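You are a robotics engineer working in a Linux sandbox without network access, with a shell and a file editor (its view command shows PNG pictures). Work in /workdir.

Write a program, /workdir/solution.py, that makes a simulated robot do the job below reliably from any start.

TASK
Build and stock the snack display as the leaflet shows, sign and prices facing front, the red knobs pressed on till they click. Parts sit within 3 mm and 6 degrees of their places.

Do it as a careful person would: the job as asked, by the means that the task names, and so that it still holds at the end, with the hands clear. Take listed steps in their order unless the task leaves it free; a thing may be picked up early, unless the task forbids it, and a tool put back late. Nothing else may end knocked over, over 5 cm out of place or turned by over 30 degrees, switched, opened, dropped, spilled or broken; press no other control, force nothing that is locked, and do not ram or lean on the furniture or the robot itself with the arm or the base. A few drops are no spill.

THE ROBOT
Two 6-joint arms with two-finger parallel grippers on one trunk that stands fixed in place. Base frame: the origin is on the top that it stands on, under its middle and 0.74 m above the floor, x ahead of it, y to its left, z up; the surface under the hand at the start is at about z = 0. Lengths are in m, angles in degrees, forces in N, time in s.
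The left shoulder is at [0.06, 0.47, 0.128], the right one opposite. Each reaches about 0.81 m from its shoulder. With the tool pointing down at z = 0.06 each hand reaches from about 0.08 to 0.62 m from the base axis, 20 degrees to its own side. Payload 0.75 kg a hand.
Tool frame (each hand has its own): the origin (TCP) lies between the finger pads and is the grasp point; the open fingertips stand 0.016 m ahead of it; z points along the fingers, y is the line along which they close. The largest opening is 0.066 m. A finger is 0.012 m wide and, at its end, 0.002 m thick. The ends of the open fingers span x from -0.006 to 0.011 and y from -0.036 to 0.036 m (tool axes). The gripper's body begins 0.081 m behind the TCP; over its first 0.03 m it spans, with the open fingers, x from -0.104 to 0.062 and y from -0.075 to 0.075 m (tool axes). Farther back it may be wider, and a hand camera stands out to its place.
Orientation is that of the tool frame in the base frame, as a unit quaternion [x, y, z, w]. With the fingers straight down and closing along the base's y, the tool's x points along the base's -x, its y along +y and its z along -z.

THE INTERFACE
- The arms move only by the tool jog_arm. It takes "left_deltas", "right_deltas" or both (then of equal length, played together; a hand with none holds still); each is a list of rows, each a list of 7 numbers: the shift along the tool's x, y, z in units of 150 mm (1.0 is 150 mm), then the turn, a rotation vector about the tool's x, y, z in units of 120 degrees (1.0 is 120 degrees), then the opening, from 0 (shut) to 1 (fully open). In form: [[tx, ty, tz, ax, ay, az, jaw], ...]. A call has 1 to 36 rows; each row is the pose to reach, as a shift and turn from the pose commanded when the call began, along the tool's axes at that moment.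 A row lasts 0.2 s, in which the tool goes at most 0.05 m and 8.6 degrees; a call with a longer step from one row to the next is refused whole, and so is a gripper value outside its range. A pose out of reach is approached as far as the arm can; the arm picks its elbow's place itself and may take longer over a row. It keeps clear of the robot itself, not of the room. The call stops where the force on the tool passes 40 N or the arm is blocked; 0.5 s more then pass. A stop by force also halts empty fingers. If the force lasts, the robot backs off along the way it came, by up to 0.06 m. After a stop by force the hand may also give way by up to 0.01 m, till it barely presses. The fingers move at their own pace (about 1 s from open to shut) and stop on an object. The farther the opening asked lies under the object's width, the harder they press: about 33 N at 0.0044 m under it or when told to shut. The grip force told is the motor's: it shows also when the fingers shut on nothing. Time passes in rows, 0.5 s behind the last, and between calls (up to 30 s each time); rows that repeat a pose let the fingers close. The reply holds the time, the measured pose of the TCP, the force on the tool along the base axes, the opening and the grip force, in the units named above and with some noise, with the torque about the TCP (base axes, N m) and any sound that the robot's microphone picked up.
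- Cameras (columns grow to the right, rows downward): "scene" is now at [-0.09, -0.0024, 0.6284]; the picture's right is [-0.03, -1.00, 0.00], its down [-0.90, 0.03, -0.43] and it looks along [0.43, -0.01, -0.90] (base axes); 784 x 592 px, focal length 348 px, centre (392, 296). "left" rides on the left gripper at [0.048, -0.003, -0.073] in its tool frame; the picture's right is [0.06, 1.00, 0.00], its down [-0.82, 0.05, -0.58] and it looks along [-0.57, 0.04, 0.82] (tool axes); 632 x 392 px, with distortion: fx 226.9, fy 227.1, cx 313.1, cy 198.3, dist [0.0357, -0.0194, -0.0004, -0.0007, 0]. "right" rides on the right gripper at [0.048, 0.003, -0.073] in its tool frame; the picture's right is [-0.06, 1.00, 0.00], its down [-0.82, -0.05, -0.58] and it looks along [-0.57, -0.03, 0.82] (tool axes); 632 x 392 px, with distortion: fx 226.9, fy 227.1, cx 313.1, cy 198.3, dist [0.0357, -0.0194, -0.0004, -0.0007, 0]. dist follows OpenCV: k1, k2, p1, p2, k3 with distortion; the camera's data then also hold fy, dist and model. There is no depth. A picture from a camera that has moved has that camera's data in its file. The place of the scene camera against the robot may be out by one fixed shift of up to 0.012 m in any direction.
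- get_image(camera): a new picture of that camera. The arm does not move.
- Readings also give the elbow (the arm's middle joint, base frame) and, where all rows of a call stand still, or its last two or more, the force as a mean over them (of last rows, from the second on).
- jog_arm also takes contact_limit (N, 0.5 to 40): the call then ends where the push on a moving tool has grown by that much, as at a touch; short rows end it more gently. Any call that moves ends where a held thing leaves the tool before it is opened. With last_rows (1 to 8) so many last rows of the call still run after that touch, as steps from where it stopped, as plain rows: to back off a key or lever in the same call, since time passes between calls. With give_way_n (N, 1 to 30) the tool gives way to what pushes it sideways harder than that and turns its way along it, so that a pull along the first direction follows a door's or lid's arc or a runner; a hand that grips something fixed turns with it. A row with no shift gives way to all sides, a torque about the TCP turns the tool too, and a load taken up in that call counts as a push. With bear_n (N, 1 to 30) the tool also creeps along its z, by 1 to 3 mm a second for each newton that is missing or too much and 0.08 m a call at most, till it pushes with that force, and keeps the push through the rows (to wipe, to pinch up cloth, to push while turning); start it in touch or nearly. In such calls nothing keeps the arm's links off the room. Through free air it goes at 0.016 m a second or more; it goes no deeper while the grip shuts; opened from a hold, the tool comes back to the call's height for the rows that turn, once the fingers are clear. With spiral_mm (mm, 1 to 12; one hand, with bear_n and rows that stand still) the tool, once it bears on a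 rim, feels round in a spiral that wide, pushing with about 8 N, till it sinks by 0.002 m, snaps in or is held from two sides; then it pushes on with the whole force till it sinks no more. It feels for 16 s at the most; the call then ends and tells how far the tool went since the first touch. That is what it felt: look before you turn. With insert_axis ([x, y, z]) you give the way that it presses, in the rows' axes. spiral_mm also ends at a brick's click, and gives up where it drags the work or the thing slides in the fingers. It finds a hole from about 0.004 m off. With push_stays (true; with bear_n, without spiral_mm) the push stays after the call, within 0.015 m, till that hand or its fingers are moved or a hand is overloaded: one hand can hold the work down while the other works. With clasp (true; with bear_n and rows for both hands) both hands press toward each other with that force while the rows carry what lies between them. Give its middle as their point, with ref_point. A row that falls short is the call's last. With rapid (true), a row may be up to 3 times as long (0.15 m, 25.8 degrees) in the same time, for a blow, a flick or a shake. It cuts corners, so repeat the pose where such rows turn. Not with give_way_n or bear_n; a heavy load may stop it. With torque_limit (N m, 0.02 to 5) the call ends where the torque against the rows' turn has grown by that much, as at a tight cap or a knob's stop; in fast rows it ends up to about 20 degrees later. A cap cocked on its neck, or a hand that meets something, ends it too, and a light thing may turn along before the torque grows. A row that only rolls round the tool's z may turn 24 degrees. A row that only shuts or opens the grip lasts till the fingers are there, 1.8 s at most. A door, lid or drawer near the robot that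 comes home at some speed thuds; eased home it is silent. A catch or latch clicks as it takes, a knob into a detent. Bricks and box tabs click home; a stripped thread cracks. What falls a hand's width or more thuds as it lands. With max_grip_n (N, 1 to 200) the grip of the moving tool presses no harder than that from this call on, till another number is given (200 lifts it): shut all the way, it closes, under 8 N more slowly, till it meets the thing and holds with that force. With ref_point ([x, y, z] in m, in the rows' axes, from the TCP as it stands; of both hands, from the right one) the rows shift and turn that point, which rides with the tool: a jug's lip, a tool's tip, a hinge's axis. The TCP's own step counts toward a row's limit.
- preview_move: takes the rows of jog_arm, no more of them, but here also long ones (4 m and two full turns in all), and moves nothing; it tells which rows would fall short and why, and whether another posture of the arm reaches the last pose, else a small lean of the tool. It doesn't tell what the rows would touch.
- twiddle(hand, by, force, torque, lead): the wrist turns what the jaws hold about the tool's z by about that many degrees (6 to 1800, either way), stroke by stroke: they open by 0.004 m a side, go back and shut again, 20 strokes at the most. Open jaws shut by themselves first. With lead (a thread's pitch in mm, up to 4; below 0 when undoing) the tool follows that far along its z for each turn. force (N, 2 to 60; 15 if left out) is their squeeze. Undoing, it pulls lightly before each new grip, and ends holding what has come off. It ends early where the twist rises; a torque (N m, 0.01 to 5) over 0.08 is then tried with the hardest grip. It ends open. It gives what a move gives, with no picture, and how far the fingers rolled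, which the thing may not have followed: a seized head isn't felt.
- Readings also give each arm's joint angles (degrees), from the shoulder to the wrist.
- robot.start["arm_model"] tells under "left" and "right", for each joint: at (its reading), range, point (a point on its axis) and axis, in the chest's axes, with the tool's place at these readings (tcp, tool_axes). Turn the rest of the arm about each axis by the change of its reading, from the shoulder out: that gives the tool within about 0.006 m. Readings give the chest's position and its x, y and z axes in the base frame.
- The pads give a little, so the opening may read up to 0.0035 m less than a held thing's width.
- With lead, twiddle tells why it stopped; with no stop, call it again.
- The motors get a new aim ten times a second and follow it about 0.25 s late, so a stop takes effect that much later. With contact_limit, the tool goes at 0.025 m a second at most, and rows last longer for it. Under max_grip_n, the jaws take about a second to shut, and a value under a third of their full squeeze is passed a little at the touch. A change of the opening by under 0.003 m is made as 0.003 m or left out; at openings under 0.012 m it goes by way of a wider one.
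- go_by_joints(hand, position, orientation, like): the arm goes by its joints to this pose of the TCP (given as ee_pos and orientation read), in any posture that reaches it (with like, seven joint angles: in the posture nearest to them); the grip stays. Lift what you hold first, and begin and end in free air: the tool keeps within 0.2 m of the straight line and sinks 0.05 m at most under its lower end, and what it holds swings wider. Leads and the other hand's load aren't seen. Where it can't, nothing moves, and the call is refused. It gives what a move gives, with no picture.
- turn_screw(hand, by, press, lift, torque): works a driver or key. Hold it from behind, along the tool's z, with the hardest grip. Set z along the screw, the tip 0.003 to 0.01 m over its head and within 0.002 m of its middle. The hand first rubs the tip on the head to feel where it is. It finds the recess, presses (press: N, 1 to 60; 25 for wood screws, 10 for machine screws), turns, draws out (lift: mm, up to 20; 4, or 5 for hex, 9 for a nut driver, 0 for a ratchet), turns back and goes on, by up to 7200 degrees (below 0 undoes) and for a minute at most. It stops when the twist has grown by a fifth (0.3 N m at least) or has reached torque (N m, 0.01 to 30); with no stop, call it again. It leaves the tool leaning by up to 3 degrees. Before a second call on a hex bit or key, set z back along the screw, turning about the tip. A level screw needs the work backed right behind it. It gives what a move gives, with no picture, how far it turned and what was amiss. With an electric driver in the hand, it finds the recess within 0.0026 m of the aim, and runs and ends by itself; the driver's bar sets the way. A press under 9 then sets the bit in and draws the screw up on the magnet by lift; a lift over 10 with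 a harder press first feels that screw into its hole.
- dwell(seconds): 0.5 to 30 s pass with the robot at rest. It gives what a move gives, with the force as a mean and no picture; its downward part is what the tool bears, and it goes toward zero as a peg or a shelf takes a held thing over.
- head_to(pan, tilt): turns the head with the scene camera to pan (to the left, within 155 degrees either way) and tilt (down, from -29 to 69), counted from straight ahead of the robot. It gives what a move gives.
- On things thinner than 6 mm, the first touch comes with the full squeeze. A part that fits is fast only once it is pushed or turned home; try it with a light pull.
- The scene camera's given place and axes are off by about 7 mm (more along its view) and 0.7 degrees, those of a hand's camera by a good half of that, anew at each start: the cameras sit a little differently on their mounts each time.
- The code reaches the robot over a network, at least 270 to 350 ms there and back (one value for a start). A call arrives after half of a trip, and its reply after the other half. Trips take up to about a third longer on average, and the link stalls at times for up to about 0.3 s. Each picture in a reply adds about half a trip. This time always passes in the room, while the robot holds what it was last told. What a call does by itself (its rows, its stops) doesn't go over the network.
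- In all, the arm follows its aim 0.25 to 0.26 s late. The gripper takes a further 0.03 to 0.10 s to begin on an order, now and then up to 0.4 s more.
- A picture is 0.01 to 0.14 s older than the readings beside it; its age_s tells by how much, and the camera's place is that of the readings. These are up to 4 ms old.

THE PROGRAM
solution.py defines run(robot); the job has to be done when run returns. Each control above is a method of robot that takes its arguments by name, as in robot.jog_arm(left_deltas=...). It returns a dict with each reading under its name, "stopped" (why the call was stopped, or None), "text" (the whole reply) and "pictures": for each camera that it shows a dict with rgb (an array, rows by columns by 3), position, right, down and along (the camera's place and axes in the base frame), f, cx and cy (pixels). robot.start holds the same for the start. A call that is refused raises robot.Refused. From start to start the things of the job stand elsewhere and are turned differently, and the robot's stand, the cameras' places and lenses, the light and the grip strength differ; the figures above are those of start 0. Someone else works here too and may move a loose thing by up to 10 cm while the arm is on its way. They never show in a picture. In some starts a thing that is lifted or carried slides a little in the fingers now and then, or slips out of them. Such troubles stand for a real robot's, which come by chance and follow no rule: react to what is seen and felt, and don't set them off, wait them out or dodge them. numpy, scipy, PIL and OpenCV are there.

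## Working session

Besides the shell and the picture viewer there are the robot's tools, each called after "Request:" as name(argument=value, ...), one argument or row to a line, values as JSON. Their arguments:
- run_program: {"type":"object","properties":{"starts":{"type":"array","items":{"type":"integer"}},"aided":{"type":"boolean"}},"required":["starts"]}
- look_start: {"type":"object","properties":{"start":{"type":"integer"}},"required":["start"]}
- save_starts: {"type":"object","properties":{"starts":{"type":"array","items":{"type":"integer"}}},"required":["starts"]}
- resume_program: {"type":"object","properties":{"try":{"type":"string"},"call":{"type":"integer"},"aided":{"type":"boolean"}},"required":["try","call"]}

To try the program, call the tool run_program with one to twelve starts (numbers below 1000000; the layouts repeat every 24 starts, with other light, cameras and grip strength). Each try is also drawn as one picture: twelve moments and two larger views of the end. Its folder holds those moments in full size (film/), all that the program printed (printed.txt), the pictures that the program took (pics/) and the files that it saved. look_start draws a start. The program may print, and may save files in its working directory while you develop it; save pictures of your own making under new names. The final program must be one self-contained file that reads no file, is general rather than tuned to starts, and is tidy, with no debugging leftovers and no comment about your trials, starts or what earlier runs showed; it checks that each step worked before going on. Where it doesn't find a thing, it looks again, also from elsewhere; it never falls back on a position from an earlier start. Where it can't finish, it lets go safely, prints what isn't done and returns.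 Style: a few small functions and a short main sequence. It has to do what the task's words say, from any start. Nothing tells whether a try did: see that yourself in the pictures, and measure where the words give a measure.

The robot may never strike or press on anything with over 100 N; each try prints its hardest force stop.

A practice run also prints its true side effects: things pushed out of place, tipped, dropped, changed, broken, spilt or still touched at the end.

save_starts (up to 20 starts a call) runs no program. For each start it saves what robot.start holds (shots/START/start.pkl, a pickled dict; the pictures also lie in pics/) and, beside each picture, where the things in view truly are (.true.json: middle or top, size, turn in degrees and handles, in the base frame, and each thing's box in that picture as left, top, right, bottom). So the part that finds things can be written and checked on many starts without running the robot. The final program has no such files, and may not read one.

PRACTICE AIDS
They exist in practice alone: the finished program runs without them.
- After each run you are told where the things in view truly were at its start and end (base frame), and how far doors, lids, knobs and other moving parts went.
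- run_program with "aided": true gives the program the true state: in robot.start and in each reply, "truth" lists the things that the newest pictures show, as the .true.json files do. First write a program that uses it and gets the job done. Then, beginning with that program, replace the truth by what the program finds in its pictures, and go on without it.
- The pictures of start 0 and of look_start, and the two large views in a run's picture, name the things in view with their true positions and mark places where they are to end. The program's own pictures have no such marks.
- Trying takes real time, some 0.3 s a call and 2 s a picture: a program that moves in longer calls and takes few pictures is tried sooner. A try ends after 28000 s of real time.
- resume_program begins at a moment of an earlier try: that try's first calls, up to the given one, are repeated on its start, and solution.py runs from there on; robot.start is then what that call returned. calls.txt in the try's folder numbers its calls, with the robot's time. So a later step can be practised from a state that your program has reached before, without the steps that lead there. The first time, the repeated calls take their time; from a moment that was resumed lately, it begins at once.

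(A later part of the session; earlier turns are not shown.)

```bash
cd /workdir && cut -c1-200 runs/024_start42/log.txt | head -60; ls runs/024_start42/o*.jpg | head -12 | tr '\n' ' '
```

```text
 196    0.0 ===== left riser
 196    0.0 glance
 197    0.0    look mast:NO(e0.31 p0.68 s0 n33 d0.3/0.1)
 197    0.0    sits [  0.  -17.2  -1.3   7.3   0.1   0.1] False
 197    0.0    LEANS [  0.  -17.2  -1.3   7.3   0.1   0.1]
 198  451.9    grip 20.0 -> 31.3 24.8 tool moved [-2.8 -3.   2.2]
 199  456.3    reply {'stopped': 'stopped in row 16 (left hand): the held thing left the tool; the commanded pose is now the measured one', 'stopped in row 16 (left hand)'
 199  456.3 TROUBLE in must_follow : the left arm was stopped in row 16 (left hand): the held thing left the tool; the commanded pose is now the measured one
 199  456.3 recover
 199  456.3 glance
 200  456.3    look header:NO(e0.26 p0.41 s0 n130 d0.3/0.1) mast:NO(e0.37 p0.79 s0 n28 d0.1/0.1) mast:NO(e0.34 p0.71 s0 n30 d0.1/0.0)
 201  463.7 glance
 202  463.7    look header:NO(e0.26 p0.41 s0 n130 d0.3/0.1) mast:NO(e0.36 p0.78 s0 n29 d0.3/0.1) mast:NO(e0.37 p0.71 s0 n30 d0.1/0.0)
 202  463.7 ===== left riser
 202  463.7 glance
 203  463.7    look header:NO(e0.25 p0.41 s0 n130 d0.4/0.1) mast:NO(e0.36 p0.78 s0 n29 d0.2/0.1) mast:NO(e0.36 p0.70 s0 n30 d0.1/0.0)
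 203  463.7 pick riser [287. 219.  27.] left w28@1,33 lean30 cost0.7
 204  468.6    grip 42.0 -> 41.8 0.0 tool moved [ 0.  -0.   0.1]
 206  471.5    look riser:ok(e0.75 p0.86 s1 n104 d0.7/0.1)
 208  474.7    look riser:ok(e0.75 p0.92 s1 n122 d0.7/0.0)
 210  480.3    approached [ 0.5  0.3  0.  -0.   0.1  0. ] in 2
 211  482.0    grip 0.0 -> 26.6 25.1 tool moved [0.3 0.1 0.2]
 213  484.1    look riser:ok(e0.67 p0.71 s2 n119 d1.4/1.0)
 213  484.1    in hand [-0.6  0.1 -1.5 -0.2  0.9 -0. ]
 213  484.1 insert [ -0.9  -0.9   5.3  10.5 -10.5   0. ]
 215  492.9    look plinth:ok(e0.89 p0.86 s12 n279 d3.1/0.6) mast:NO(e0.42 p0.24 s5 n134 d0.7/0.4) riser:ok(e0.79 p0.29 s0 n119 d0.0/0.1)
 215  492.9    probed [-3.9, -46.8, 43.8, 12.3, -11.1, 0.2] F [0.7, -0.6, 0.0] came over
 216  496.7    probed [-0.2, -0.5, 13.6, 10.4, -10.5, 0.1] F [-2.2, 5.2, -0.2] lined up False
 218  498.3    look plinth:ok(e0.92 p0.68 s1 n147 d0.7/0.2) mast:NO(e0.39 p0.09 s5 n152 d0.6/0.4) riser:ok(e0.81 p0.25 s0 n119 d0.2/0.1)
 218  498.3    probed [-1.8, -1.6, 4.6, 10.1, -10.8, 0.0] F [-2.8, 4.1, -0.7] lined up True
 224  506.1    look plinth:ok(e0.95 p0.97 s1 n148 d0.4/0.1) mast:NO(e0.38 p0.06 s22 n141 d0.6/0.9) riser:ok(e0.77 p0.24 s0 n119 d0.3/0.2)
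 224  506.1    roll [-0.9,-0.8,1.7] [0.8,0.1,0.1] [0.4,-0.6,-2.8] [0.9,0.3,-5.1] [0.3,-0.0,-7.8]
 224  506.1    probed [-0.1, -0.2, -7.7, -0.2, -0.2, -0.4] F [-2.1, 4.6, 0.1] rolled True
 226  508.8    look plinth:ok(e0.95 p0.92 s1 n142 d0.4/0.1) mast:NO(e0.34 p0.03 s18 n140 d0.4/0.8) riser:ok(e0.75 p0.22 s0 n119 d0.1/0.1)
 226  508.8    probed [-0.5, 0.4, -14.1, -0.1, 0.2, -0.7] F [0.7, -2.3, 1.1] sunk True
 226  508.8 leave; in hand [-0.3 -0.1 -1.1 -0.4  0.8 -0. ]
 227  511.6    grip 44.0 -> 44.6 0.1 tool moved [ 0.6  0.5 -2. ]
 229  513.9    look plinth:ok(e0.92 p0.95 s2 n286 d0.6/0.1) mast:NO(e0.17 p0.15 s0 n111 d0.3/0.0) riser:ok(e0.77 p0.67 s0 n121 d0.8/0.5)
 229  513.9    sits [-0.6  0.4 -0.3 -0.2  0.4 -0. ] True
 229  513.9 ===== right riser
 229  513.9 glance
 230  513.9    look header:NO(e0.35 p0.26 s0 n61 d0.4/0.2) mast:NO(e0.32 p0.78 s0 n31 d0.2/0.1)
 230  513.9    sits [ -0.2 -32.2   0.2  12.9   0.1  -0.6] False
 230  513.9    LEANS [ -0.2 -32.2   0.2  12.9   0.1  -0.6]
 231  518.4    grip 20.0 -> 20.5 0.1 tool moved [ 0.1 -0.3  1.6]
 233  523.4    look header:NO(e0.21 p0.54 s2 n333 d0.7/0.4) mast:NO(e0.25 p0.02 s0 n76 d0.5/0.1)
 233  523.4 TROUBLE in install : the header is not where it was
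 233  523.4 recover
 233  523.4 glance
 234  523.4    look header:NO(e0.31 p0.64 s0 n122 d0.1/0.1) mast:NO(e0.32 p0.64 s0 n29 d0.1/0.0)
 235  531.0 glance
 236  531.0    look mast:NO(e0.30 p0.57 s0 n32 d0.2/0.0)
 236  531.0 ===== right riser
 236  531.0 glance
 237  531.0    look mast:NO(e0.30 p0.58 s0 n32 d0.1/0.0)
 237  531.0    sits [ -0.1 -31.    0.5  12.4   0.9  -2.3] False
 237  531.0    LEANS [ -0.1 -31.    0.5  12.4   0.9  -2.3]
 238  535.5    grip 20.0 -> 19.8 0.1 tool moved [ 0.4  0.1 -0.3]
 240  540.1    look header:NOW(e0.27 p0.30 s5 n239 d3.9/0.5) mast:NO(e0.05 p0.05 s0 n68 d0.1/0.0) riser:NO(e0.24 p0.30 s0 n58 d0.3/0.1)
 240  540.1 TROUBLE in install : the header is not where it was
runs/024_start42/o0197.jpg runs/024_start42/o0200.jpg runs/024_start42/o0202.jpg runs/024_start42/o0203.jpg runs/024_start42/o0206.jpg runs/024_start42/o0208.jpg runs/024_start42/o0213.jpg runs/024_start42/o0215.jpg runs/024_start42/o0218.jpg runs/024_start42/o0224.jpg runs/024_start42/o0226.jpg runs/024_start42/o0229.jpg 
```

View /workdir/runs/024_start42/film.png

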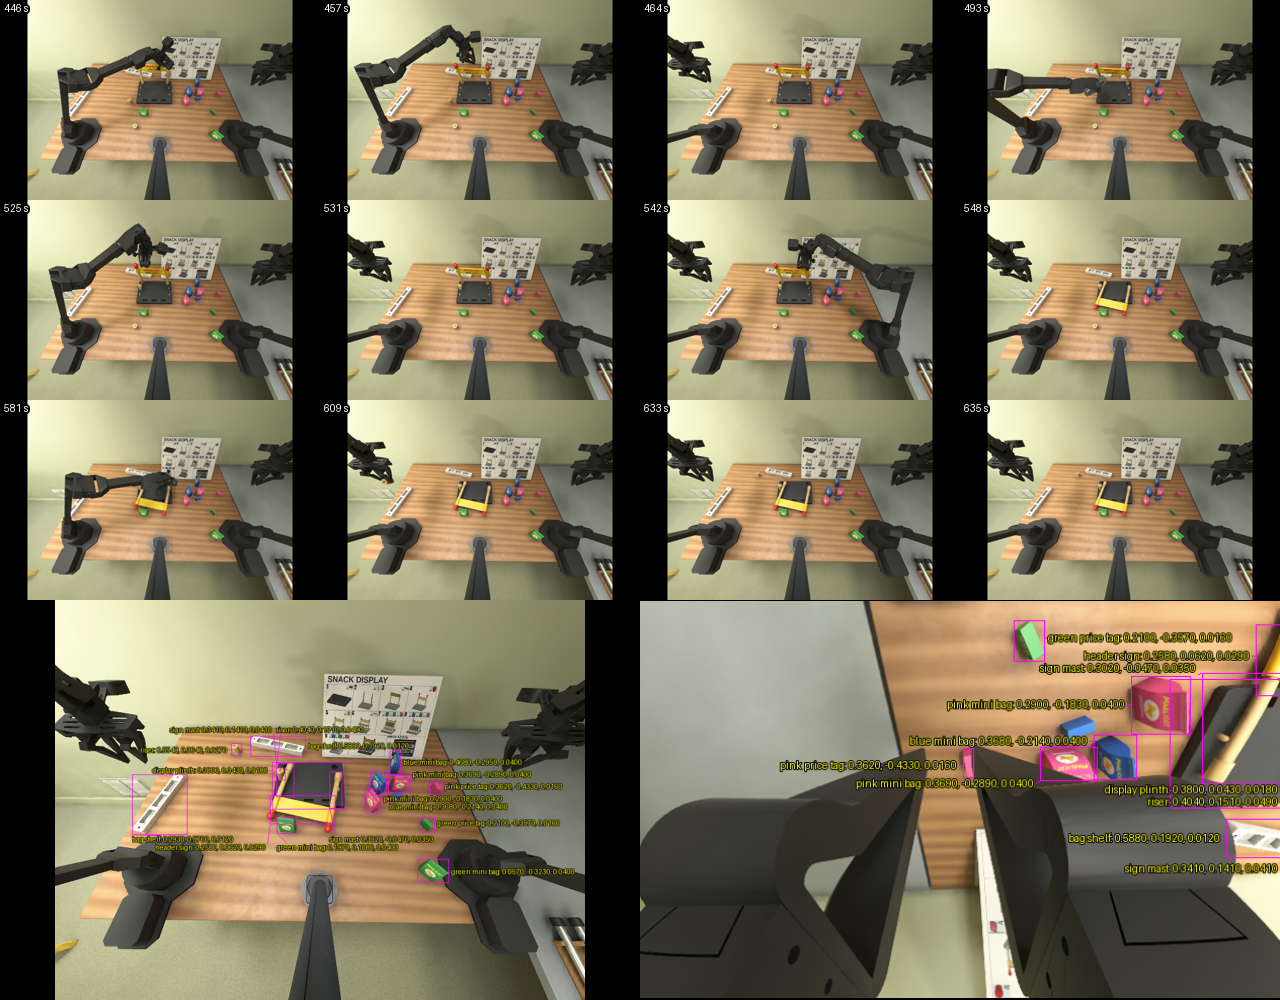

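```bash
cd /workdir && ls && wc -l src/*.py && cat build.sh && cat src/h_job.py
```

```text
build.sh
dev
exp
leaf.py
pics
runs
shots
solution.py
src
src_019
src_020
src_022
start0
v
   142 src/a_geometry.py
   122 src/b_parts.py
   165 src/c_belief.py
   234 src/d_vision.py
   342 src/e_world.py
   394 src/f_plan.py
   182 src/g_arm.py
   487 src/h_job.py
  2068 total
#!/bin/bash
# usage: build.sh [extra dev files...]  -> solution.py
cd /workdir; python - "$@" <<'P'
import sys,glob
parts=[open(f).read().strip('\n') for f in sorted(glob.glob('src/*.py'))+sys.argv[1:]]
open('solution.py','w').write('\n\n\n'.join(parts)+'\n'); compile(open('solution.py').read(),'solution.py','exec')
P
wc -l solution.py


# ---------------------------------------------------------------- the job

class Seat:
    """Where a part goes in. Its mouth lies amid one or two points (mm) of the parts that bear it; it sinks by depth from there."""

    def __init__(self, name, kind, bearers, depth, colour=None):
        self.name, self.kind, self.bearers, self.depth, self.colour = name, kind, bearers, depth * MM, colour
        self.part = None

    def points(self):
        return np.array([carry(seat.part.pose(), np.array([point]) * MM)[0] for seat, point in self.bearers])

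    def mouth(self, world):
        points, T = self.points(), world.plinth.pose()
        along = T[:3, :3].T @ (points[-1] - points[0])
        T[:3, 3] = points.mean(0)
        return T @ spin(Z, np.arctan2(along[Y], along[X] + 1e-9))

    def ready(self):
        return not self.part and all(seat.part for seat, _ in self.bearers)

    def takes(self, part):
        return part.kind == self.kind and self.colour in (None, part.colour) and not part.seated

    def home(self, world):
        return self.mouth(world) @ shift(z=-self.depth)

    def fill(self, world, part):
        part.reset(world.plinth, inv(world.plinth.pose()) @ self.home(world), doubt(0.4, 0.4, 0.3, 0.5))
        part.seated, self.part = True, part


def leaflet_steps(world):
    """The seats, in the order of the leaflet."""
    plinth, hands = Seat('plinth', 'plinth', [], 0), {'left': -1, 'right': 1}
    plinth.part = world.plinth
    masts = [Seat(f'{name} mast', 'mast', [(plinth, (s * MAST_X, MAST_Y, PLATE))], SOCKET) for name, s in hands.items()]
    header = Seat('header', 'header', [(mast, (0, 0, 208)) for mast in masts], 65.5)
    knobs = [Seat(f'{name} knob', 'knob', [(mast, (0, 0, 208))], 10) for name, mast in zip(hands, masts)]
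    risers = [Seat(f'{name} riser', 'riser', [(plinth, (s * PEG_X, REAR_ROW, 36))], 14) for name, s in hands.items()]
    shelves = {'lower': Seat('lower shelf', 'shelf', [(plinth, (s * PEG_X, FRONT_ROW, 36)) for s in (-1, 1)], 14),
               'upper': Seat('upper shelf', 'shelf', [(riser, (0, 0, 54)) for riser in risers], 14)}
    bags = [Seat(f'{row} {colour} bag', 'bag', [(shelves[row], (COLUMNS[colour] + s * 26, 0, 24)) for s in (-1, 1)], 16, colour)
            for row in ('upper', 'lower') for colour in ('green', 'pink', 'blue')]
    tags = [Seat(f'{colour} tag', 'tag', [(plinth, (x, TAG_ROW, PLATE))], 12, colour) for colour, x in COLUMNS.items()]
    return masts + [header] + knobs + risers + list(shelves.values()) + bags + tags


DOWN, AWKWARD, CLEAR = -np.eye(3)[Z], 8, 0.5
LOOKOUTS = np.array([(x, y, 0.02) for x in (0.1, 0.3, 0.52) for y in (-0.38, -0.13, 0.13, 0.38)])


def choose(world, seat):
    """The part for a seat, and its next move."""
    moves, trouble = [], Trouble(f'no {seat.kind} is to be seen')
    for part in filter(seat.takes, world.known()):
        try:
            moves.append((part, plan_move(world, part, seat.home(world), seat.depth + 8 * MM)))
        except Trouble as error:
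            trouble = error
    if not moves:
        raise trouble
    return min(moves, key=lambda entry: entry[1].cost)


def next_move(world, seat):
    """Where all parts for a seat are hemmed in, a neighbour has to be moved first."""
    clearings = [make_room(world, part) for part in filter(seat.takes, world.known())]
    return clearings[0] if clearings and all(clearings) else choose(world, seat)


def foresee(world, seats):
    """Builds in thought. Returns a part that the display would be in the way of by its turn, with a move that prevents it."""
    future, seats = copy.deepcopy((world, seats))
    for seat in seats:
        waiting = list(filter(seat.takes, future.known()))
        if not (waiting and seat.ready()):
            continue
        part, cost = waiting[0], np.inf
        with contextlib.suppress(Trouble):
            part, move = choose(future, seat)
            cost = move.cost
        if cost > AWKWARD:
            with contextlib.suppress(Trouble):
                real = world.parts[future.parts.index(part)]
                early = plan_move(world, real, seat.home(future), seat.depth + 8 * MM, Room.of(future, [part]))
                if early.cost < min(cost - 2, FAR_FETCHED):
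                    return real, early
        part.local, part.seated, seat.part = seat.home(future), True, part
    return None


def sits(part, home):
    """A seat holds a part from all sides, so what tells most is whether it has gone down."""
    off, tilt = carry(inv(home), part.middle()[None])[0] - part.shape.middle, step_of(inv(home) @ part.pose())[3:]
    return -8 * MM < off[Z] < 4 * MM and norm(off[:2]) < 5 * MM and norm(tilt[:2 + bool(part.shape.turns)]) < 8 * DEG


class Insertion:
    """Rolls a held part into its seat; where it stands on the rim, lifts it and tries again a little aside, or from another side."""

    def __init__(self, job, arm, seat, turn):
        self.job, self.world, self.arm, self.part, self.seat, self.turn = job, job.world, arm, arm.load, seat, turn
        self.supports = list(dict.fromkeys([self.world.plinth] + [bearer.part for bearer, _ in seat.bearers]))
        self.aside = np.eye(4)
        self.way = self.entries()[0]

    def entries(self):
        """The ways in for the part as it lies in the fingers now."""
        arm, T = self.arm, self.place(shift(z=-self.seat.depth))
        palm, pads = arm_gaps(Room.of(self.world, [self.part]), arm.side, inverse(arm.side, T), arm.grip.width)
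        if palm < -MM or pads < -3 * MM or excess(readings(self.world, arm.side, T)) > DEG:
            raise Trouble(f'the {self.part} has shifted in the fingers')
        return best_entries(self.world, arm.side, self.part, arm.grip.width, self.place)

    def place(self, T):
        """The pose of the hand that holds the part at T over the mouth."""
        return self.seat.mouth(self.world) @ self.aside @ T @ self.turn @ inv(self.part.local)

    def where(self):
        return step_of(inv(self.seat.mouth(self.world) @ self.aside) @ self.part.pose() @ inv(self.turn))

    def height(self):
        """How far the highest point of the part's foot is over the mouth."""
        off, points, (half_x, half_y) = self.where(), self.seat.points(), TIPS[self.part.kind][:2]
        return off[Z] + abs(off[3]) * half_y * MM + abs(off[4]) * max(half_x * MM, norm(points[-1] - points[0]) / 2)

    def look(self):
        verdicts = self.job.look(self.arm, self.part, *self.supports)
        if {verdicts.get(support) for support in self.supports} - {None} == {False} and self.where()[Z] > 0:
            before = self.seat.points()
            self.job.glance()
            if norm(self.seat.points() - before).max() > 8 * MM:
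                raise Trouble(f'the place for the {self.part} is not where it was')

    def come_over(self):
        """Stops nearby, where the load and the fingers hide least of the seat."""
        arm, world, T = self.arm, self.world, self.place(shift(z=10 * MM) @ self.way[0])
        route, best = Route(world, arm.side, arm.grip.width, self.part), (-1, T)
        for offset in [np.zeros(3)] + [np.r_[at, z] * MM for z in (5, 35) for radius in (22, 45) for at in disc(radius, corners=8)]:
            poses = shift(*np.outer([1, 0.6, 0.3], offset).T) @ T
            if within_limits(readings(world, arm.side, poses)).all() and np.all(route.gaps(inverse(arm.side, poses)).T > [15 * MM, 10 * MM, 6 * MM]):
                sight = np.sqrt(world.sight(arm.side, poses[0], self.supports, self.seat.points())).sum() / (1 + 4 * norm(offset))
                best = max(best, (sight, poses[0]), key=lambda option: option[0])
        arm.travel(best[1])
        self.look()

    def line_up(self, extra=0.0):
        """Comes down to the mouth the way the entry goes on, which takes up the joints' slack."""
        arm, lift = self.arm, shift(z=max(0, 6 * MM + extra - self.where()[Z])) @ self.arm.tool.pose()
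        first, second = (self.place(shift(z=extra) @ T) for T in self.way[:2])
        arm.must_follow(arm.line(lift, 5 * MM) + arm.line(first, start=lift) + [arm.tool.reading_for(second)], 0.6, ease=False)
        if not extra:
            self.look()
        return norm(self.where()[:3] - self.way[1, :3, 3]) < 2.2 * MM

    def roll_in(self):
        for k, station in enumerate(self.way[2:], 2):
            if self.arm.step(self.place(station), free=k == 2) or self.where()[Z] > max(station[Z, 3] + 5 * MM, -1.5 * MM):
                break
        self.look()
        return self.height() < -3.5 * MM and norm(self.where()[:2]) < 5 * MM

    def sink(self):
        """Goes down in stages for as long as the part is seen to follow; the last bit it falls by itself."""
        self.aside, depth = np.eye(4), self.seat.depth
        for stage in range(5):
            before = self.height()
            goal = max(before - (12 + 30 * stage) * MM, -depth - MM)
            self.arm.follow(self.arm.line(self.place(shift(z=goal))), 0.7, ease=False, free=False, contact_limit=25)
            self.look()
            if self.height() < 4.5 * MM - depth or (stage and self.height() > before - 1.5 * MM):
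                break
        return self.height() < -min(depth / 2, 12 * MM) and norm(self.where()[:2]) < 5 * MM

    def click(self):
        """Presses harder and harder till the click is heard, and eases off."""
        for force in (14, 20, 26, 32):
            if not self.arm.clicked:
                self.arm.press(force)
        self.arm.press(1, 20)
        if not self.arm.clicked:
            self.look()
        return self.arm.clicked or self.where()[Z] < -9 * MM

    def run(self):
        self.come_over()
        for attempt in range(8):
            if attempt % 2 == 0:
                ways = self.entries()
                self.way = ways[attempt // 2 % len(ways)]
                self.line_up(8 * MM)
            self.aside = shift(*RANDOM.normal(0, 0.25 * MM * min(attempt, 5), 3) * [1, 1, 0.6])
            any(self.line_up() for _ in range(3))
            hooked = self.roll_in()
            if (hooked or self.arm.clicked) and self.click() if self.part.kind == 'knob' else hooked and self.sink():
                return
        raise Trouble(f'the {self.part} does not go in')


class Job:
    def __init__(self, robot):
        self.robot, start = robot, robot.start
        self.world = World({side: joints_in(start, side) for side in SIDES}, start['pictures'])
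        self.arms = {side: Arm(robot, self.world, side) for side in SIDES}
        self.seats, self.upset = leaflet_steps(self.world), False
        self.sign = next(seat for seat in self.seats if seat.kind == 'header')
        for side in SIDES:
            self.world.align_camera(self.world.picture(side, start['pictures'][side]))

    def snap(self, camera):
        return self.world.picture(camera, self.robot.get_image(camera=camera)['pictures'][camera])

    def look(self, arm, *subjects):
        """Takes a picture from a hand, and tells which of the subjects are where they are thought to be."""
        for part in subjects:
            if part is arm.load:
                part.loosen(SLIP / 64, arm.tool.pose())
            else:
                part.loosen(doubt(0.3, 0.15, 0.15, 0.2) if part.parent else doubt(0.3, 0, 0, 0.2), shift(*part.middle()))
        return self.world.track(self.snap(arm.side), subjects)

    def check(self, arm, part):
        if self.look(arm, part).get(part) is False:
            part.doubted = True
            raise Trouble(f'the {part} is not where it was')

    def glance(self):
        """Checks the loose parts with the scene camera, and finds those that have moved."""
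        world, picture = self.world, self.snap('scene')
        for part in world.loose():
            part.loosen(doubt(0.5, 0, 0, 0.3), shift(*part.middle()))
        verdicts = world.track(picture, world.loose())
        for part in world.parts:
            if not part.parent and not verdicts.get(part) and (part in verdicts or not part.known):
                detect(world, picture, part)
            if part is world.plinth and not world.leaflet:
                world.leaflet = find_leaflet(world, picture)
        return picture

    def survey(self):
        for arm in self.arms.values():
            arm.park()
        self.glance()

    def views(self, target, count, toward=None):
        """Takes a hand to views of a point, one after the other; the nearer hand goes first."""
        for side in sorted(SIDES, key=lambda side: norm(shoulder(side) - target)):
            for T in viewpoints(self.world, side, target, count, toward):
                arm = self.use(side)
                arm.travel(T)
                yield arm

    def search(self, part):
        """Looks from a hand where a part was seen last, and then all over the table."""
        last = part.middle() * [1, 1, 0.2]
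        for target in [last, last] + sorted(LOOKOUTS, key=lambda lookout: norm(lookout - last)):
            for arm in itertools.islice(self.views(target, 1), 1):
                picture = self.snap(arm.side)
                mark = self.world.track(picture, [part]).get(part) or 0
                mark = detect(self.world, picture, part, max(0.45, mark + 0.03)) or mark
                if mark > CLEAR and norm(part.middle() - arm.tool.pose()[:3, 3]) < 0.26 + self.world.floor():
                    part.doubted, part.searches = False, 0
                    return
        part.known, part.doubted, part.searches = False, True, part.searches + 1
        raise Trouble(f'the {part} is not to be found')

    def read_print(self, part):
        views = self.views(part.middle(), 2, part.pose()[:3, Y])
        while part.print_votes < 1 and (arm := next(views, None)):
            self.check(arm, part)
        if part.print_votes < 0.3:
            part.doubted = True
            raise Trouble(f'the print on the {part} is not to be seen')

    def begin(self):
        """Finds all parts, and looks at the plinth from several sides, which tells how the arms' readings are off."""
        for arm in self.arms.values():
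            arm.rise()
        self.robot.head_to(pan=0, tilt=58)
        self.survey()
        if not self.world.plinth.known:
            raise Trouble('the plinth is not to be seen')
        for arm in self.views(self.world.plinth.middle(), 3):
            self.check(arm, self.world.plinth)
        self.find_all()

    def find_all(self):
        """Searches for the parts that are in doubt or unseen, the tallest first."""
        for part in sorted(self.world.parts, key=lambda part: -part.shape.middle[Z]):
            if not part.parent and (part.doubted or not part.known) and part.searches < 2:
                with contextlib.suppress(Trouble):
                    self.search(part)

    def use(self, side):
        """Gets the other arm out of the way of this one."""
        self.arms['left' if side == 'right' else 'right'].park()
        return self.arms[side]

    def grasp(self, arm, part, move):
        def hand(back=0.0):
            return part.pose() @ move.pick_turn @ move.grip.pose @ shift(z=-back)

        facing = part.pose()[:3, Y]
        part.tried[arm.side, move.grip] += 1
        arm.fingers(opening_for(move.grip.width, PICK_PLAY))
        arm.travel(hand(move.grip.back))
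        self.check(arm, part)
        if facing @ part.pose()[:3, Y] < 0.9 and part.shape.turns:
            raise Trouble(f'the {part} is turned another way')
        if norm(arm.tool.pose()[:3, 3] - hand(move.grip.back)[:3, 3]) > 25 * MM:
            arm.must_follow(arm.line(hand(move.grip.back)))
            self.check(arm, part)
        arm.approach(hand(), hand()[:3, Z] * move.grip.back, 1.8 * MM)
        arm.take(part, move)

    def pick(self, arm, part, move):
        self.grasp(arm, part, move)
        arm.must_follow(arm.line(shift(z=LIFT * (2.2 if part.pose()[Z, 3] > 0.14 else 1)) @ arm.tool.pose()))
        self.look(arm, part)

    def set_down(self, arm, move):
        """Leaves the load at a spot on the table."""
        def over(height):
            return shift(z=height) @ move.spot @ move.put_turn @ inv(part.local)

        part = arm.load
        arm.travel(over(LIFT))
        self.look(arm, part)
        arm.approach(over(3 * MM), DOWN * 15 * MM, 4 * MM, ease=False)
        arm.step(over(-2 * MM), free=False)
        arm.release(PICK_PLAY)
        part.turn(inv(move.put_turn))
        part.loosen(doubt(1.5, 1.5, 3, 2))
        T = part.pose()
        part.pin(None, shift(*T[:2, 3]) @ spin(Z, np.arctan2(T[Y, X], T[X, X])), doubt(50, 0.2, 0.15, 50))
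        arm.back_off()
        self.check(arm, part)

    def shift_part(self, part, move):
        arm = self.use(move.side)
        self.pick(arm, part, move)
        self.set_down(arm, move)
        part.tried[arm.side, move.grip] -= 1

    def insert(self, arm, seat, turn):
        """Brings the load into its seat; one that leaves the fingers right there may have fallen in."""
        part = arm.load
        try:
            Insertion(self, arm, seat, turn).run()
        except Trouble:
            if arm.load or norm(part.pose()[:3, 3] - seat.home(self.world)[:3, 3]) > seat.depth + 15 * MM:
                raise
            part.known, part.doubted = True, False
        self.leave(arm, part, seat)

    def leave(self, arm, part, seat):
        """Lets go of a part in its seat, and checks that it sits there; a knob's click is proof of that."""
        arm.release(widest_play(self.world, arm.side, part, arm.grip), 8 * MM * (part.kind == 'knob'))
        seat.fill(self.world, part)
        arm.back_off()
        if not (arm.clicked and part.kind == 'knob'):
            self.verify(arm, seat)

    def verify(self, arm, seat):
        """Looks at a seat, from up to three sides; a part that does not sit there counts as loose again."""
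        world, part, verdicts = self.world, seat.part, []
        for arm in itertools.chain([arm], itertools.islice(self.views(part.middle(), 2), 2)):
            part.loosen(doubt(1, 6, 2, 2))
            verdicts.append(self.look(arm, part, world.plinth).get(part))
            if verdicts[-1] and sits(part, seat.home(world)):
                break
        else:
            if set(verdicts) != {None}:
                part.attach(None)
                part.seated, part.doubted, seat.part = False, not verdicts[-1], None
                raise Trouble(f'the {part} does not sit in its place')
        seat.fill(world, part)

    def leans(self, picture):
        """Whether the masts have rocked over in their sockets with the header on them; they do not come back by themselves."""
        world, header = self.world, self.sign.part
        header.loosen(np.diag([0, 0, 0, (4 * DEG) ** 2, 0, 0]), world.plinth.pose() @ shift(y=MAST_Y * MM, z=(PLATE - SOCKET) * MM))
        if world.confirm(picture, header) and not sits(header, self.sign.home(world)):
            return True
        self.sign.fill(world, header)
        return False

    def review(self):
        """Glances over the table; a sign that leans is taken by the header and drawn upright."""
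        world, header = self.world, self.sign.part
        for _ in range(4):
            picture = self.glance()
            if not (header and self.leans(picture)):
                return
            take = cheapest(ways_to_take(world, Room.of(world, [header]), header))
            arm = self.use(take.side)
            self.grasp(arm, header, Move(take.cost, take, take))
            with contextlib.suppress(Trouble):
                arm.follow(arm.line(self.sign.home(world) @ inv(header.local), 5 * MM), 0.5, contact_limit=25)
            arm.release(PICK_PLAY)
            self.sign.fill(world, header)
            arm.back_off()
            arm.park()
        raise Trouble('the sign stays leaning')

    def prepare(self):
        """Moves those parts beforehand that the display would be in the way of."""
        for part in self.world.loose():
            if part.kind in PRINTS:
                self.read_print(part)
        for _ in range(8):
            if not (early := foresee(self.world, self.seats)):
                return
            self.shift_part(*early)
            self.glance()

    def install(self, seat):
        """Brings a part to a seat, setting it down to grip it anew as often as that takes."""
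        if seat.part:
            return
        self.review()
        if not any(map(seat.takes, self.world.known())):
            self.search(next(filter(seat.takes, self.world.parts)))
        for _ in range(6):
            if seat.kind in PRINTS:
                self.read_print(next(filter(seat.takes, self.world.known())))
            part, move = next_move(self.world, seat)
            if move.spot is None:
                arm = self.use(move.side)
                self.pick(arm, part, move)
                self.insert(arm, seat, move.put_turn)
                return
            self.shift_part(part, move)
        raise Trouble(f'the {seat.kind} does not get nearer to its place')

    def recover(self):
        """Empties the hands, and finds out anew where everything is."""
        for arm in self.arms.values():
            arm.settle()
        self.glance()
        self.survey()
        for arm in self.arms.values():
            if arm.load:
                self.set_down(arm, plan_rest(self.world, arm.load, [arm.present_use()]))
        self.find_all()

    def persist(self, step, *arguments, tries=4):
        """Tries a step till it works, and tells whether it did."""
        for _ in range(tries):
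            try:
                if self.upset:
                    self.recover()
                    self.upset = False
                step(*arguments)
                return True
            except (Trouble, self.robot.Refused, ValueError, ArithmeticError) as trouble:
                print(f'Trouble: {trouble}')
                self.upset = True
        return False

    def build(self):
        for seat in self.seats:
            if self.world.rearranged:
                self.persist(self.prepare)
                self.world.rearranged = False
            if not self.persist(self.install, seat, tries=8):
                return

    def finish(self):
        """Leaves the hands empty and clear, and tells what is not done."""
        if not self.persist(self.survey):
            for arm in self.arms.values():
                with contextlib.suppress(Trouble, self.robot.Refused):
                    arm.let_down()
        upright = self.persist(self.review)
        missing = [seat.name for seat in self.seats if not seat.part or (seat is self.sign and not upright)]
        print('Not in place: ' + ', '.join(missing) if missing else 'The display is built and stocked.')


def run(robot):
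    job = Job(robot)
    if job.persist(job.begin):
        job.build()
    job.finish()
```

```bash
cd /workdir && cat src/g_arm.py src/b_parts.py
```

```text
# ---------------------------------------------------------------- moving an arm

GENTLE = 6


class Arm:
    """Drives one arm by its joint readings. Each joint trails its aim by some slack, so the aims lead by as much."""

    SLACK = np.array([0.15, 0.9, 0.5, 0.3, 0.33, 0.15]) * DEG

    def __init__(self, robot, world, side):
        self.robot, self.world, self.side, self.tool = robot, world, side, world.tools[side]
        self.aim, self.jaw, self.reply = self.tool.q.copy(), 1.0, robot.start
        self.load, self.grip, self.least, self.clicked, self.barred = None, None, 0.0, False, []

    def jog(self, aims, **options):
        """Plays the aims as rows; returns why the arm stopped short, if it did."""
        while len(aims):
            steps = step_of(inv(forward(self.side, self.aim)) @ forward(self.side, aims[:36]))
            count = np.argmax(np.r_[norm(steps[:, 3:]) > 160 * DEG, True])
            rows = np.c_[steps[:, :3] / 0.15, steps[:, 3:] / (120 * DEG), np.full(len(steps), self.jaw)][:count]
            self.reply = reply = self.robot.jog_arm(**{f'{self.side}_deltas': rows.tolist()}, **options)
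            self.tool.move_to(joints_in(reply, self.side))
            self.world.widths[self.side] = reply[f'{self.side}_width']
            self.clicked |= 'snap' in str(reply.get('heard'))
            reason = reply['stopped'] or next((key for key in reply if 'out of reach' in key), None)
            self.aim, aims = self.tool.q.copy() if reason else aims[count - 1], aims[count:]
            self.feel_load()
            if reason:
                return reason
        return None

    def rows_through(self, aims, pace):
        """Spreads the way through the aims over rows that are short enough."""
        rows = []
        for a, b in zip([self.aim] + aims, aims):
            shares = np.linspace(0, 1, 40)
            T = forward(self.side, a + np.outer(shares, b - a))
            steps = step_of(inv(T[:-1]) @ T[1:])
            walked = np.r_[0, np.cumsum(np.maximum(norm(steps[:, :3]) / 0.046, norm(steps[:, 3:]) / (8 * DEG)) + 1e-9)] / pace
            rows += list(a + np.outer(np.interp(np.linspace(0, walked[-1], 2 + int(walked[-1]))[1:], walked, shares), b - a))
        return np.array(rows)

    def follow(self, path, pace=1.0, ease=True, free=True, **options):
        """Takes the joints through the readings in path, and leaves them at ease or ready to go on the same way."""
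        path = np.vstack([self.tool.q, *path])
        if np.any(path[1:, 2] < CRANK + 3 * DEG):
            raise Trouble(f'the {self.side} arm cannot reach that far')
        ways = (np.diff(path, axis=0) / (0.08 * DEG)).clip(-1, 1)
        aims = path + np.vstack([ways[:1], ways]) * self.SLACK
        aims[:, 0] = aims[:, 0].clip(None, JOINT_HIGH[0] + 1.1 * DEG)
        aims = list(aims)
        reason = self.jog(self.rows_through(aims + [aims[-1], path[-1]] * ease, pace), **options)
        if free and not reason:
            self.aim = self.aim + 0.85 * abs(ways[-1]) * (self.tool.q - path[-1])
        return reason

    def must_follow(self, path, pace=1.0, ease=True):
        reason = self.follow(path, pace, ease)
        if reason:
            self.barred.append(self.tool.q)
            raise Trouble(f'the {self.side} arm was {reason}')

    def line(self, T, step=12 * MM, start=None):
        """The readings along the straight line to a true pose of the tool."""
        here = self.tool.pose() if start is None else start
        way = step_of(inv(here) @ T)
        count = 1 + int(max(norm(way[:3]) / step, norm(way[3:]) / (4 * DEG)))
        return [self.tool.reading_for(here @ motion(way * k / count)) for k in range(1, count + 1)]

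    def approach(self, T, way, within, ease=True):
        """Comes in to a pose along a way, and does so anew while it misses sideways; every move scatters a little."""
        for tries in range(4):
            start = shift(*-way * (1 if tries == 0 else 8 * MM / norm(way))) @ T
            self.must_follow(self.line(start) + self.line(T, start=start), ease=ease)
            miss = self.tool.pose()[:3, 3] - T[:3, 3]
            if norm(np.cross(miss, unit(way))) < within * (1 + 0.2 * tries) and abs(miss @ unit(way)) < 2 * MM:
                return

    def step(self, T, free):
        """One short move that leaves the joints ready to go on the same way."""
        return self.follow([self.tool.reading_for(T)], 0.5, ease=False, free=free)

    def press(self, force, rows=6):
        """Bears straight down for a moment."""
        axis = -forward(self.side, self.aim)[:3, :3].T @ forward(self.side, self.tool.q)[:3, :3] @ self.tool.pose()[Z, :3]
        start, aim = self.tool.q, self.aim
        self.jog(np.array([aim] * rows), bear_n=force, insert_axis=axis.tolist())
        self.aim = aim + self.tool.q - start

    def travel(self, T):
        """Backs out of where it is, and goes round everything till it stands clear on the way in to a pose."""
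        route = Route(self.world, self.side, self.world.widths[self.side], self.load, self.barred, self.world.floor())
        goal = self.tool.reading_for(T)
        if excess(goal) > 4 * DEG:
            raise Trouble(f'the {self.side} arm cannot reach that far')
        offsets = [self.tool.offsets(q) for q in (self.tool.q, goal)]
        out, back = (route.way_out(q + offset, np.eye(3)[Z] if self.load else -forward(self.side, q + offset)[:3, Z])
                     for q, offset in zip((self.tool.q, goal), offsets))
        self.must_follow([q - self.tool.offsets(q) for q in out[1:] + route.between(out[-1], back[-1])])

    def park(self):
        T = shift(0.25, 0.45 * SIDES[self.side], 0.28) @ spin(Y, np.pi)
        if abs(inverse(self.side, T) - self.tool.q).max() > 10 * DEG:
            self.travel(T)

    def rise(self):
        """Lifts the hand over the tallest part, before anything is known of the table."""
        q = self.tool.q.copy()
        while forward(self.side, q)[Z, 3] < 0.28:
            q[1] -= DEG
        self.must_follow([q])

    def fingers(self, width, rise=0.0, **options):
        """Moves the fingers, and returns their opening; a hand that has pressed has to rise meanwhile, or it springs down."""
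        self.jaw = width / OPENING
        self.jog(inverse(self.side, shift(z=np.r_[0.5, 1, 1, 1, 1] * rise) @ forward(self.side, self.aim)) if rise else np.array([self.aim] * 2), **options)
        return self.world.widths[self.side]

    def take(self, part, move):
        """Shuts the fingers on a part, which rides on the hand from now on; the pads centre and square it."""
        self.grip = grip = move.grip
        width = self.fingers(0, max_grip_n=GENTLE if part.kind == 'bag' else 200)
        if not max(0.85 * grip.width - 2.5 * MM, 0.3 * MM) < width < grip.width + 3 * MM:
            part.doubted = True
            raise Trouble(f'the fingers shut on {width / MM:.0f} mm, which is not the {part}')
        if part.kind == 'bag':
            share = round(width / grip.width, 2)
            part.shape = bag(share, 1.02) if grip.width > 40 * MM else bag(1.0, np.clip(share, 0.88, 0.94))
        part.turn(move.pick_turn)
        part.attach(self.tool)
        part.loosen(np.diag(np.square([0.5 * MM, 4 * MM, 0.5 * MM, 3 * DEG, 1 * DEG, 4 * DEG])), self.tool.pose())
        A = adjoint(grip.pose)
        part.pin(self.tool, inv(grip.pose), A @ np.diag(np.square([9 * MM, 0.5 * MM, 9 * MM, 0.7 * DEG, 9 * DEG, 0.7 * DEG])) @ A.T)
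        self.load, self.least, self.clicked = part, 0.5 * width, False

    def present_use(self):
        """The grip as the load lies in the fingers now."""
        return Use(self.side, Grip(self.load.kind, inv(self.load.local), self.grip.width, 0), np.eye(4), 0)

    def feel_load(self):
        if self.load and self.world.widths[self.side] < self.least:
            part = self.unload()
            part.known, part.doubted = False, True
            raise Trouble(f'the {part} has slipped out of the fingers')

    def unload(self):
        part, self.load = self.load, None
        if part:
            part.shape = SHAPES[part.kind]
            part.attach(None)
        return part

    def release(self, play, rise=0.0):
        self.unload()
        self.fingers(opening_for(self.grip.width, play), rise, max_grip_n=200)
        self.aim = self.aim.clip(self.tool.q - 1.2 * self.SLACK, self.tool.q + 1.2 * self.SLACK)

    def settle(self):
        """After a mishap: makes sure of the load, or else opens the fingers."""
        if self.jaw == 0:
            with contextlib.suppress(Trouble):
                self.jog(np.array([self.aim] * 8))
            if not self.load:
                self.release(PICK_PLAY)

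    def let_down(self):
        """The last resort: lowers the load till it stands on something, lets go, and draws back."""
        if self.load:
            drop = carry(self.load.pose(), self.load.shape.corners)[:, Z].min()
            self.follow(self.line(shift(z=-drop) @ self.tool.pose()), 0.5, ease=False, free=False, contact_limit=15)
            self.release(PICK_PLAY)
            self.back_off()

    def back_off(self):
        self.must_follow(self.line(self.tool.pose() @ shift(z=-self.grip.back)))


def joints_in(reply, side):
    return inverse(side, pose(Rotation.from_quat(reply[f'{side}_orientation']), reply[f'{side}_ee_pos']))
# ---------------------------------------------------------------- the parts (mm; origin under the middle, front towards -y)

def disc(radius, x=0, y=0, corners=24):
    angles = np.arange(corners) * 2 * np.pi / corners
    return np.c_[x + radius * np.cos(angles), y + radius * np.sin(angles)]


def rect(width, depth, x=0, y=0, radius=0):
    corners = np.array([[1, 1], [-1, 1], [-1, -1], [1, -1]]) * [width / 2 - radius, depth / 2 - radius] + [x, y]
    if not radius:
        return corners
    return np.vstack([c + disc(radius, corners=16)[np.arange(4 * k, 4 * k + 5) % 16] for k, c in enumerate(corners)])


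def prism(ring, low, high):
    return [(ring, low), (ring, high)]


def lathe(profile, x=0, y=0):
    return [(disc(radius, x, y, 24 if profile[0][0] > 5 else 12), z) for radius, z in profile]


def ball(radius, top):
    return lathe([(radius * np.cos(a), top - radius + radius * np.sin(a)) for a in np.r_[-60:76:15, 87] * DEG])


def block(width, depth, low, high, x=0, y=0, radius=0):
    """A box with rounded upright edges: middle, half sizes, radius."""
    return np.array([x, y, (low + high) / 2, width / 2, depth / 2, (high - low) / 2, radius]) * MM


def post(radius, low, high, x=0, y=0):
    return block(2 * radius, 2 * radius, low, high, x, y, radius)


def faces_of(rings):
    """The corners of a convex solid, ring by ring, and the outward normals under, between and over the rings."""
    corners = np.array([np.c_[ring, np.full(len(ring), z)] for ring, z in rings]) * MM
    along = np.roll(corners, -1, 1) - corners
    cap = np.tile([0.0, 0.0, 1.0], (1, corners.shape[1], 1))
    return corners, np.concatenate([-cap, unit(np.cross(along[:-1] + along[1:], corners[1:] - corners[:-1])), cap])


class Shape:
    """Convex solids and the rims of holes, as points along their edges; blocks stand in for them in collisions."""

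    def __init__(self, solids, rims=(), blocks=(), turns=2, tan=()):
        self.blocks, self.turns, self.planes, self.hulls = np.array(blocks), turns, [], []
        edges, painted = [], []
        for k, rings in enumerate(solids):
            corners, normals = faces_of(rings)
            sides = normals[1:-1]
            for edge in ((corners, np.roll(corners, -1, 1), normals[:-1], normals[1:]),
                         (corners[:-1], corners[1:], sides, np.roll(sides, 1, 1))):
                edges.append(np.stack(edge, -2).reshape(-1, 4, 3))
                painted += [k not in tan] * len(edges[-1])
            flat = normals.reshape(-1, 3)
            self.planes.append(np.unique(np.c_[flat, (flat @ corners.reshape(-1, 3).T).max(1)].round(6), axis=0))
            self.hulls.append(corners.reshape(-1, 3))
        for ring, z in rims:
            corners, normals = faces_of(prism(ring, z, z + 1))
            edges.append(np.stack([corners[0], np.roll(corners[0], -1, 0), normals[-1], normals[-1]], 1))
            painted += [False] * len(ring)
        self.sample(np.vstack(edges), np.array(painted))
        self.corners = np.vstack(self.hulls)
        self.middle = (self.corners.min(0) + self.corners.max(0)) / 2
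        self.outline = self.points[np.unique(np.round(self.points / (12 * MM)), axis=0, return_index=True)[1]]

    def sample(self, edges, painted):
        span = edges[:, 1] - edges[:, 0]
        counts = np.ceil(norm(span) / (1.5 * MM)).astype(int)
        k = np.repeat(np.arange(len(edges)), counts)
        share = np.concatenate([(np.arange(n) + 0.5) / n for n in counts])
        self.points, self.steps = edges[k, 0] + share[:, None] * span[k], span[k] / counts[k, None]
        self.normals, self.painted = edges[k, 2:], painted[k]
        bend = (self.normals[:, 0] * self.normals[:, 1]).sum(1)
        self.sharp = (bend < 0.6) | ((bend > 0.9999) & (self.normals[:, 0, Z] > 0.9999))


def bag(wide=1.0, thick=1.0):
    """A bag, squeezed to a share of its width or thickness; no edge shows where the crimp begins."""
    body = [(rect(52 * wide, depth * thick), z) for depth, z in ((26, 0), (26, 41), (19, 56), (3, 71))]
    shape = Shape([body, prism(rect(52 * wide, 3 * thick), 71, 80)], (),
                  [block(52, 26, 0, 50), block(52, 21, 50, 62), block(52, 12, 62, 71), block(52, 4, 71, 80)])
    shape.normals[abs(shape.points[:, Z] - 71 * MM) < 0.01 * MM] = 0
    return shape


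PLATE, SOCKET, MAST_X, MAST_Y, PEG_X, FRONT_ROW, REAR_ROW, TAG_ROW, PITCH = 22, 12, 98, 78, 108, -36, 24, -82, 66
PEGS = [(s * PEG_X, y) for s in (-1, 1) for y in (FRONT_ROW, REAR_ROW)]
COLUMNS = {'pink': -PITCH, 'green': 0, 'blue': PITCH}
SHAPES = {
    'plinth': Shape([prism(rect(260, 204, radius=8), 2, PLATE)] + [lathe([(4, PLATE), (4, 33.5), (2.9, 36)], *at) for at in PEGS],
                    [(disc(12.6, s * MAST_X, MAST_Y), PLATE) for s in (-1, 1)] + [(rect(37.2, 15.2, x, TAG_ROW), PLATE) for x in COLUMNS.values()],
                    [block(260, 204, 0, PLATE)] + [post(4, PLATE, 36, *at) for at in PEGS], turns=1, tan=range(1, 5)),
    'mast': Shape([lathe([(12, 0), (12, 29)]), lathe([(9, 29), (9, 142.5)]), lathe([(6, 142.5), (6, 208)])], (),
                  [post(12, 0, 29), post(9, 29, 143), post(6, 143, 208)], turns=0),
    'header': Shape([prism(disc(11, s * MAST_X), 0, 55) for s in (-1, 1)] + [prism(rect(180, 6), 0, 55)],
                    [(disc(6.6, s * MAST_X), 55) for s in (-1, 1)],
                    [post(11, 0, 55, s * MAST_X) for s in (-1, 1)] + [block(180, 6, 0, 55)]),
    'knob': Shape([lathe([(11, 0), (11, 11)]), ball(13.5, 32)], (), [post(13.5, 0, 32)], turns=0),
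    'riser': Shape([lathe([(14, 0), (14, 40)]), lathe([(4, 40), (4, 51.5), (2.9, 54)])], (), [post(14, 0, 40), post(4, 40, 54)], turns=0),
    'shelf': Shape([prism(rect(240, 40, radius=4), 0, 24)],
                   [(disc(4.4, s * PEG_X, corners=12), 24) for s in (-1, 1)] + [(rect(53.2, 27.2, x), 24) for x in COLUMNS.values()],
                   [block(240, 40, 0, 24)]),
    'bag': bag(),
    'tag': Shape([prism(rect(36, 14), 0, 32)], (), [block(36, 14, 0, 32)]),
}
KIT = ([('plinth', 'black')] + [('header', 'yellow')] + 2 * [('shelf', 'white')] + [('bag', c) for c in COLUMNS for _ in (0, 1)]
       + [('tag', c) for c in COLUMNS] + 2 * [('knob', 'red')] + 2 * [('mast', 'tan')] + 2 * [('riser', 'tan')])


@functools.lru_cache(maxsize=8)
def fingers(width, whole=False):
    """The two fingers in the tool's axes, with or without their roots; only the edges that stand out against the room are kept."""
    tip, root = ((-24.2, 23.3, 6.6, 28, -50), (0.1, 10.3, 0, 2, 15.7)), ((-29, 32, 7, 33, -72), (-24.2, 29, 6.6, 31, -48))
    shape = Shape([[(rect(b - a, outer - inner, (a + b) / 2, s * (width / MM + inner + outer) / 2), z) for a, b, inner, outer, z in sections]
                   for s in (-1, 1) for sections in (tip, root)[:1 + whole]], blocks=[block(20, 20, -50, 16)])
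    shape.sharp[:] = False
    shape.normals[shape.points[:, Z] < np.where(shape.points[:, X] < 0, -48, -20) * MM] = 0
    return shape
```

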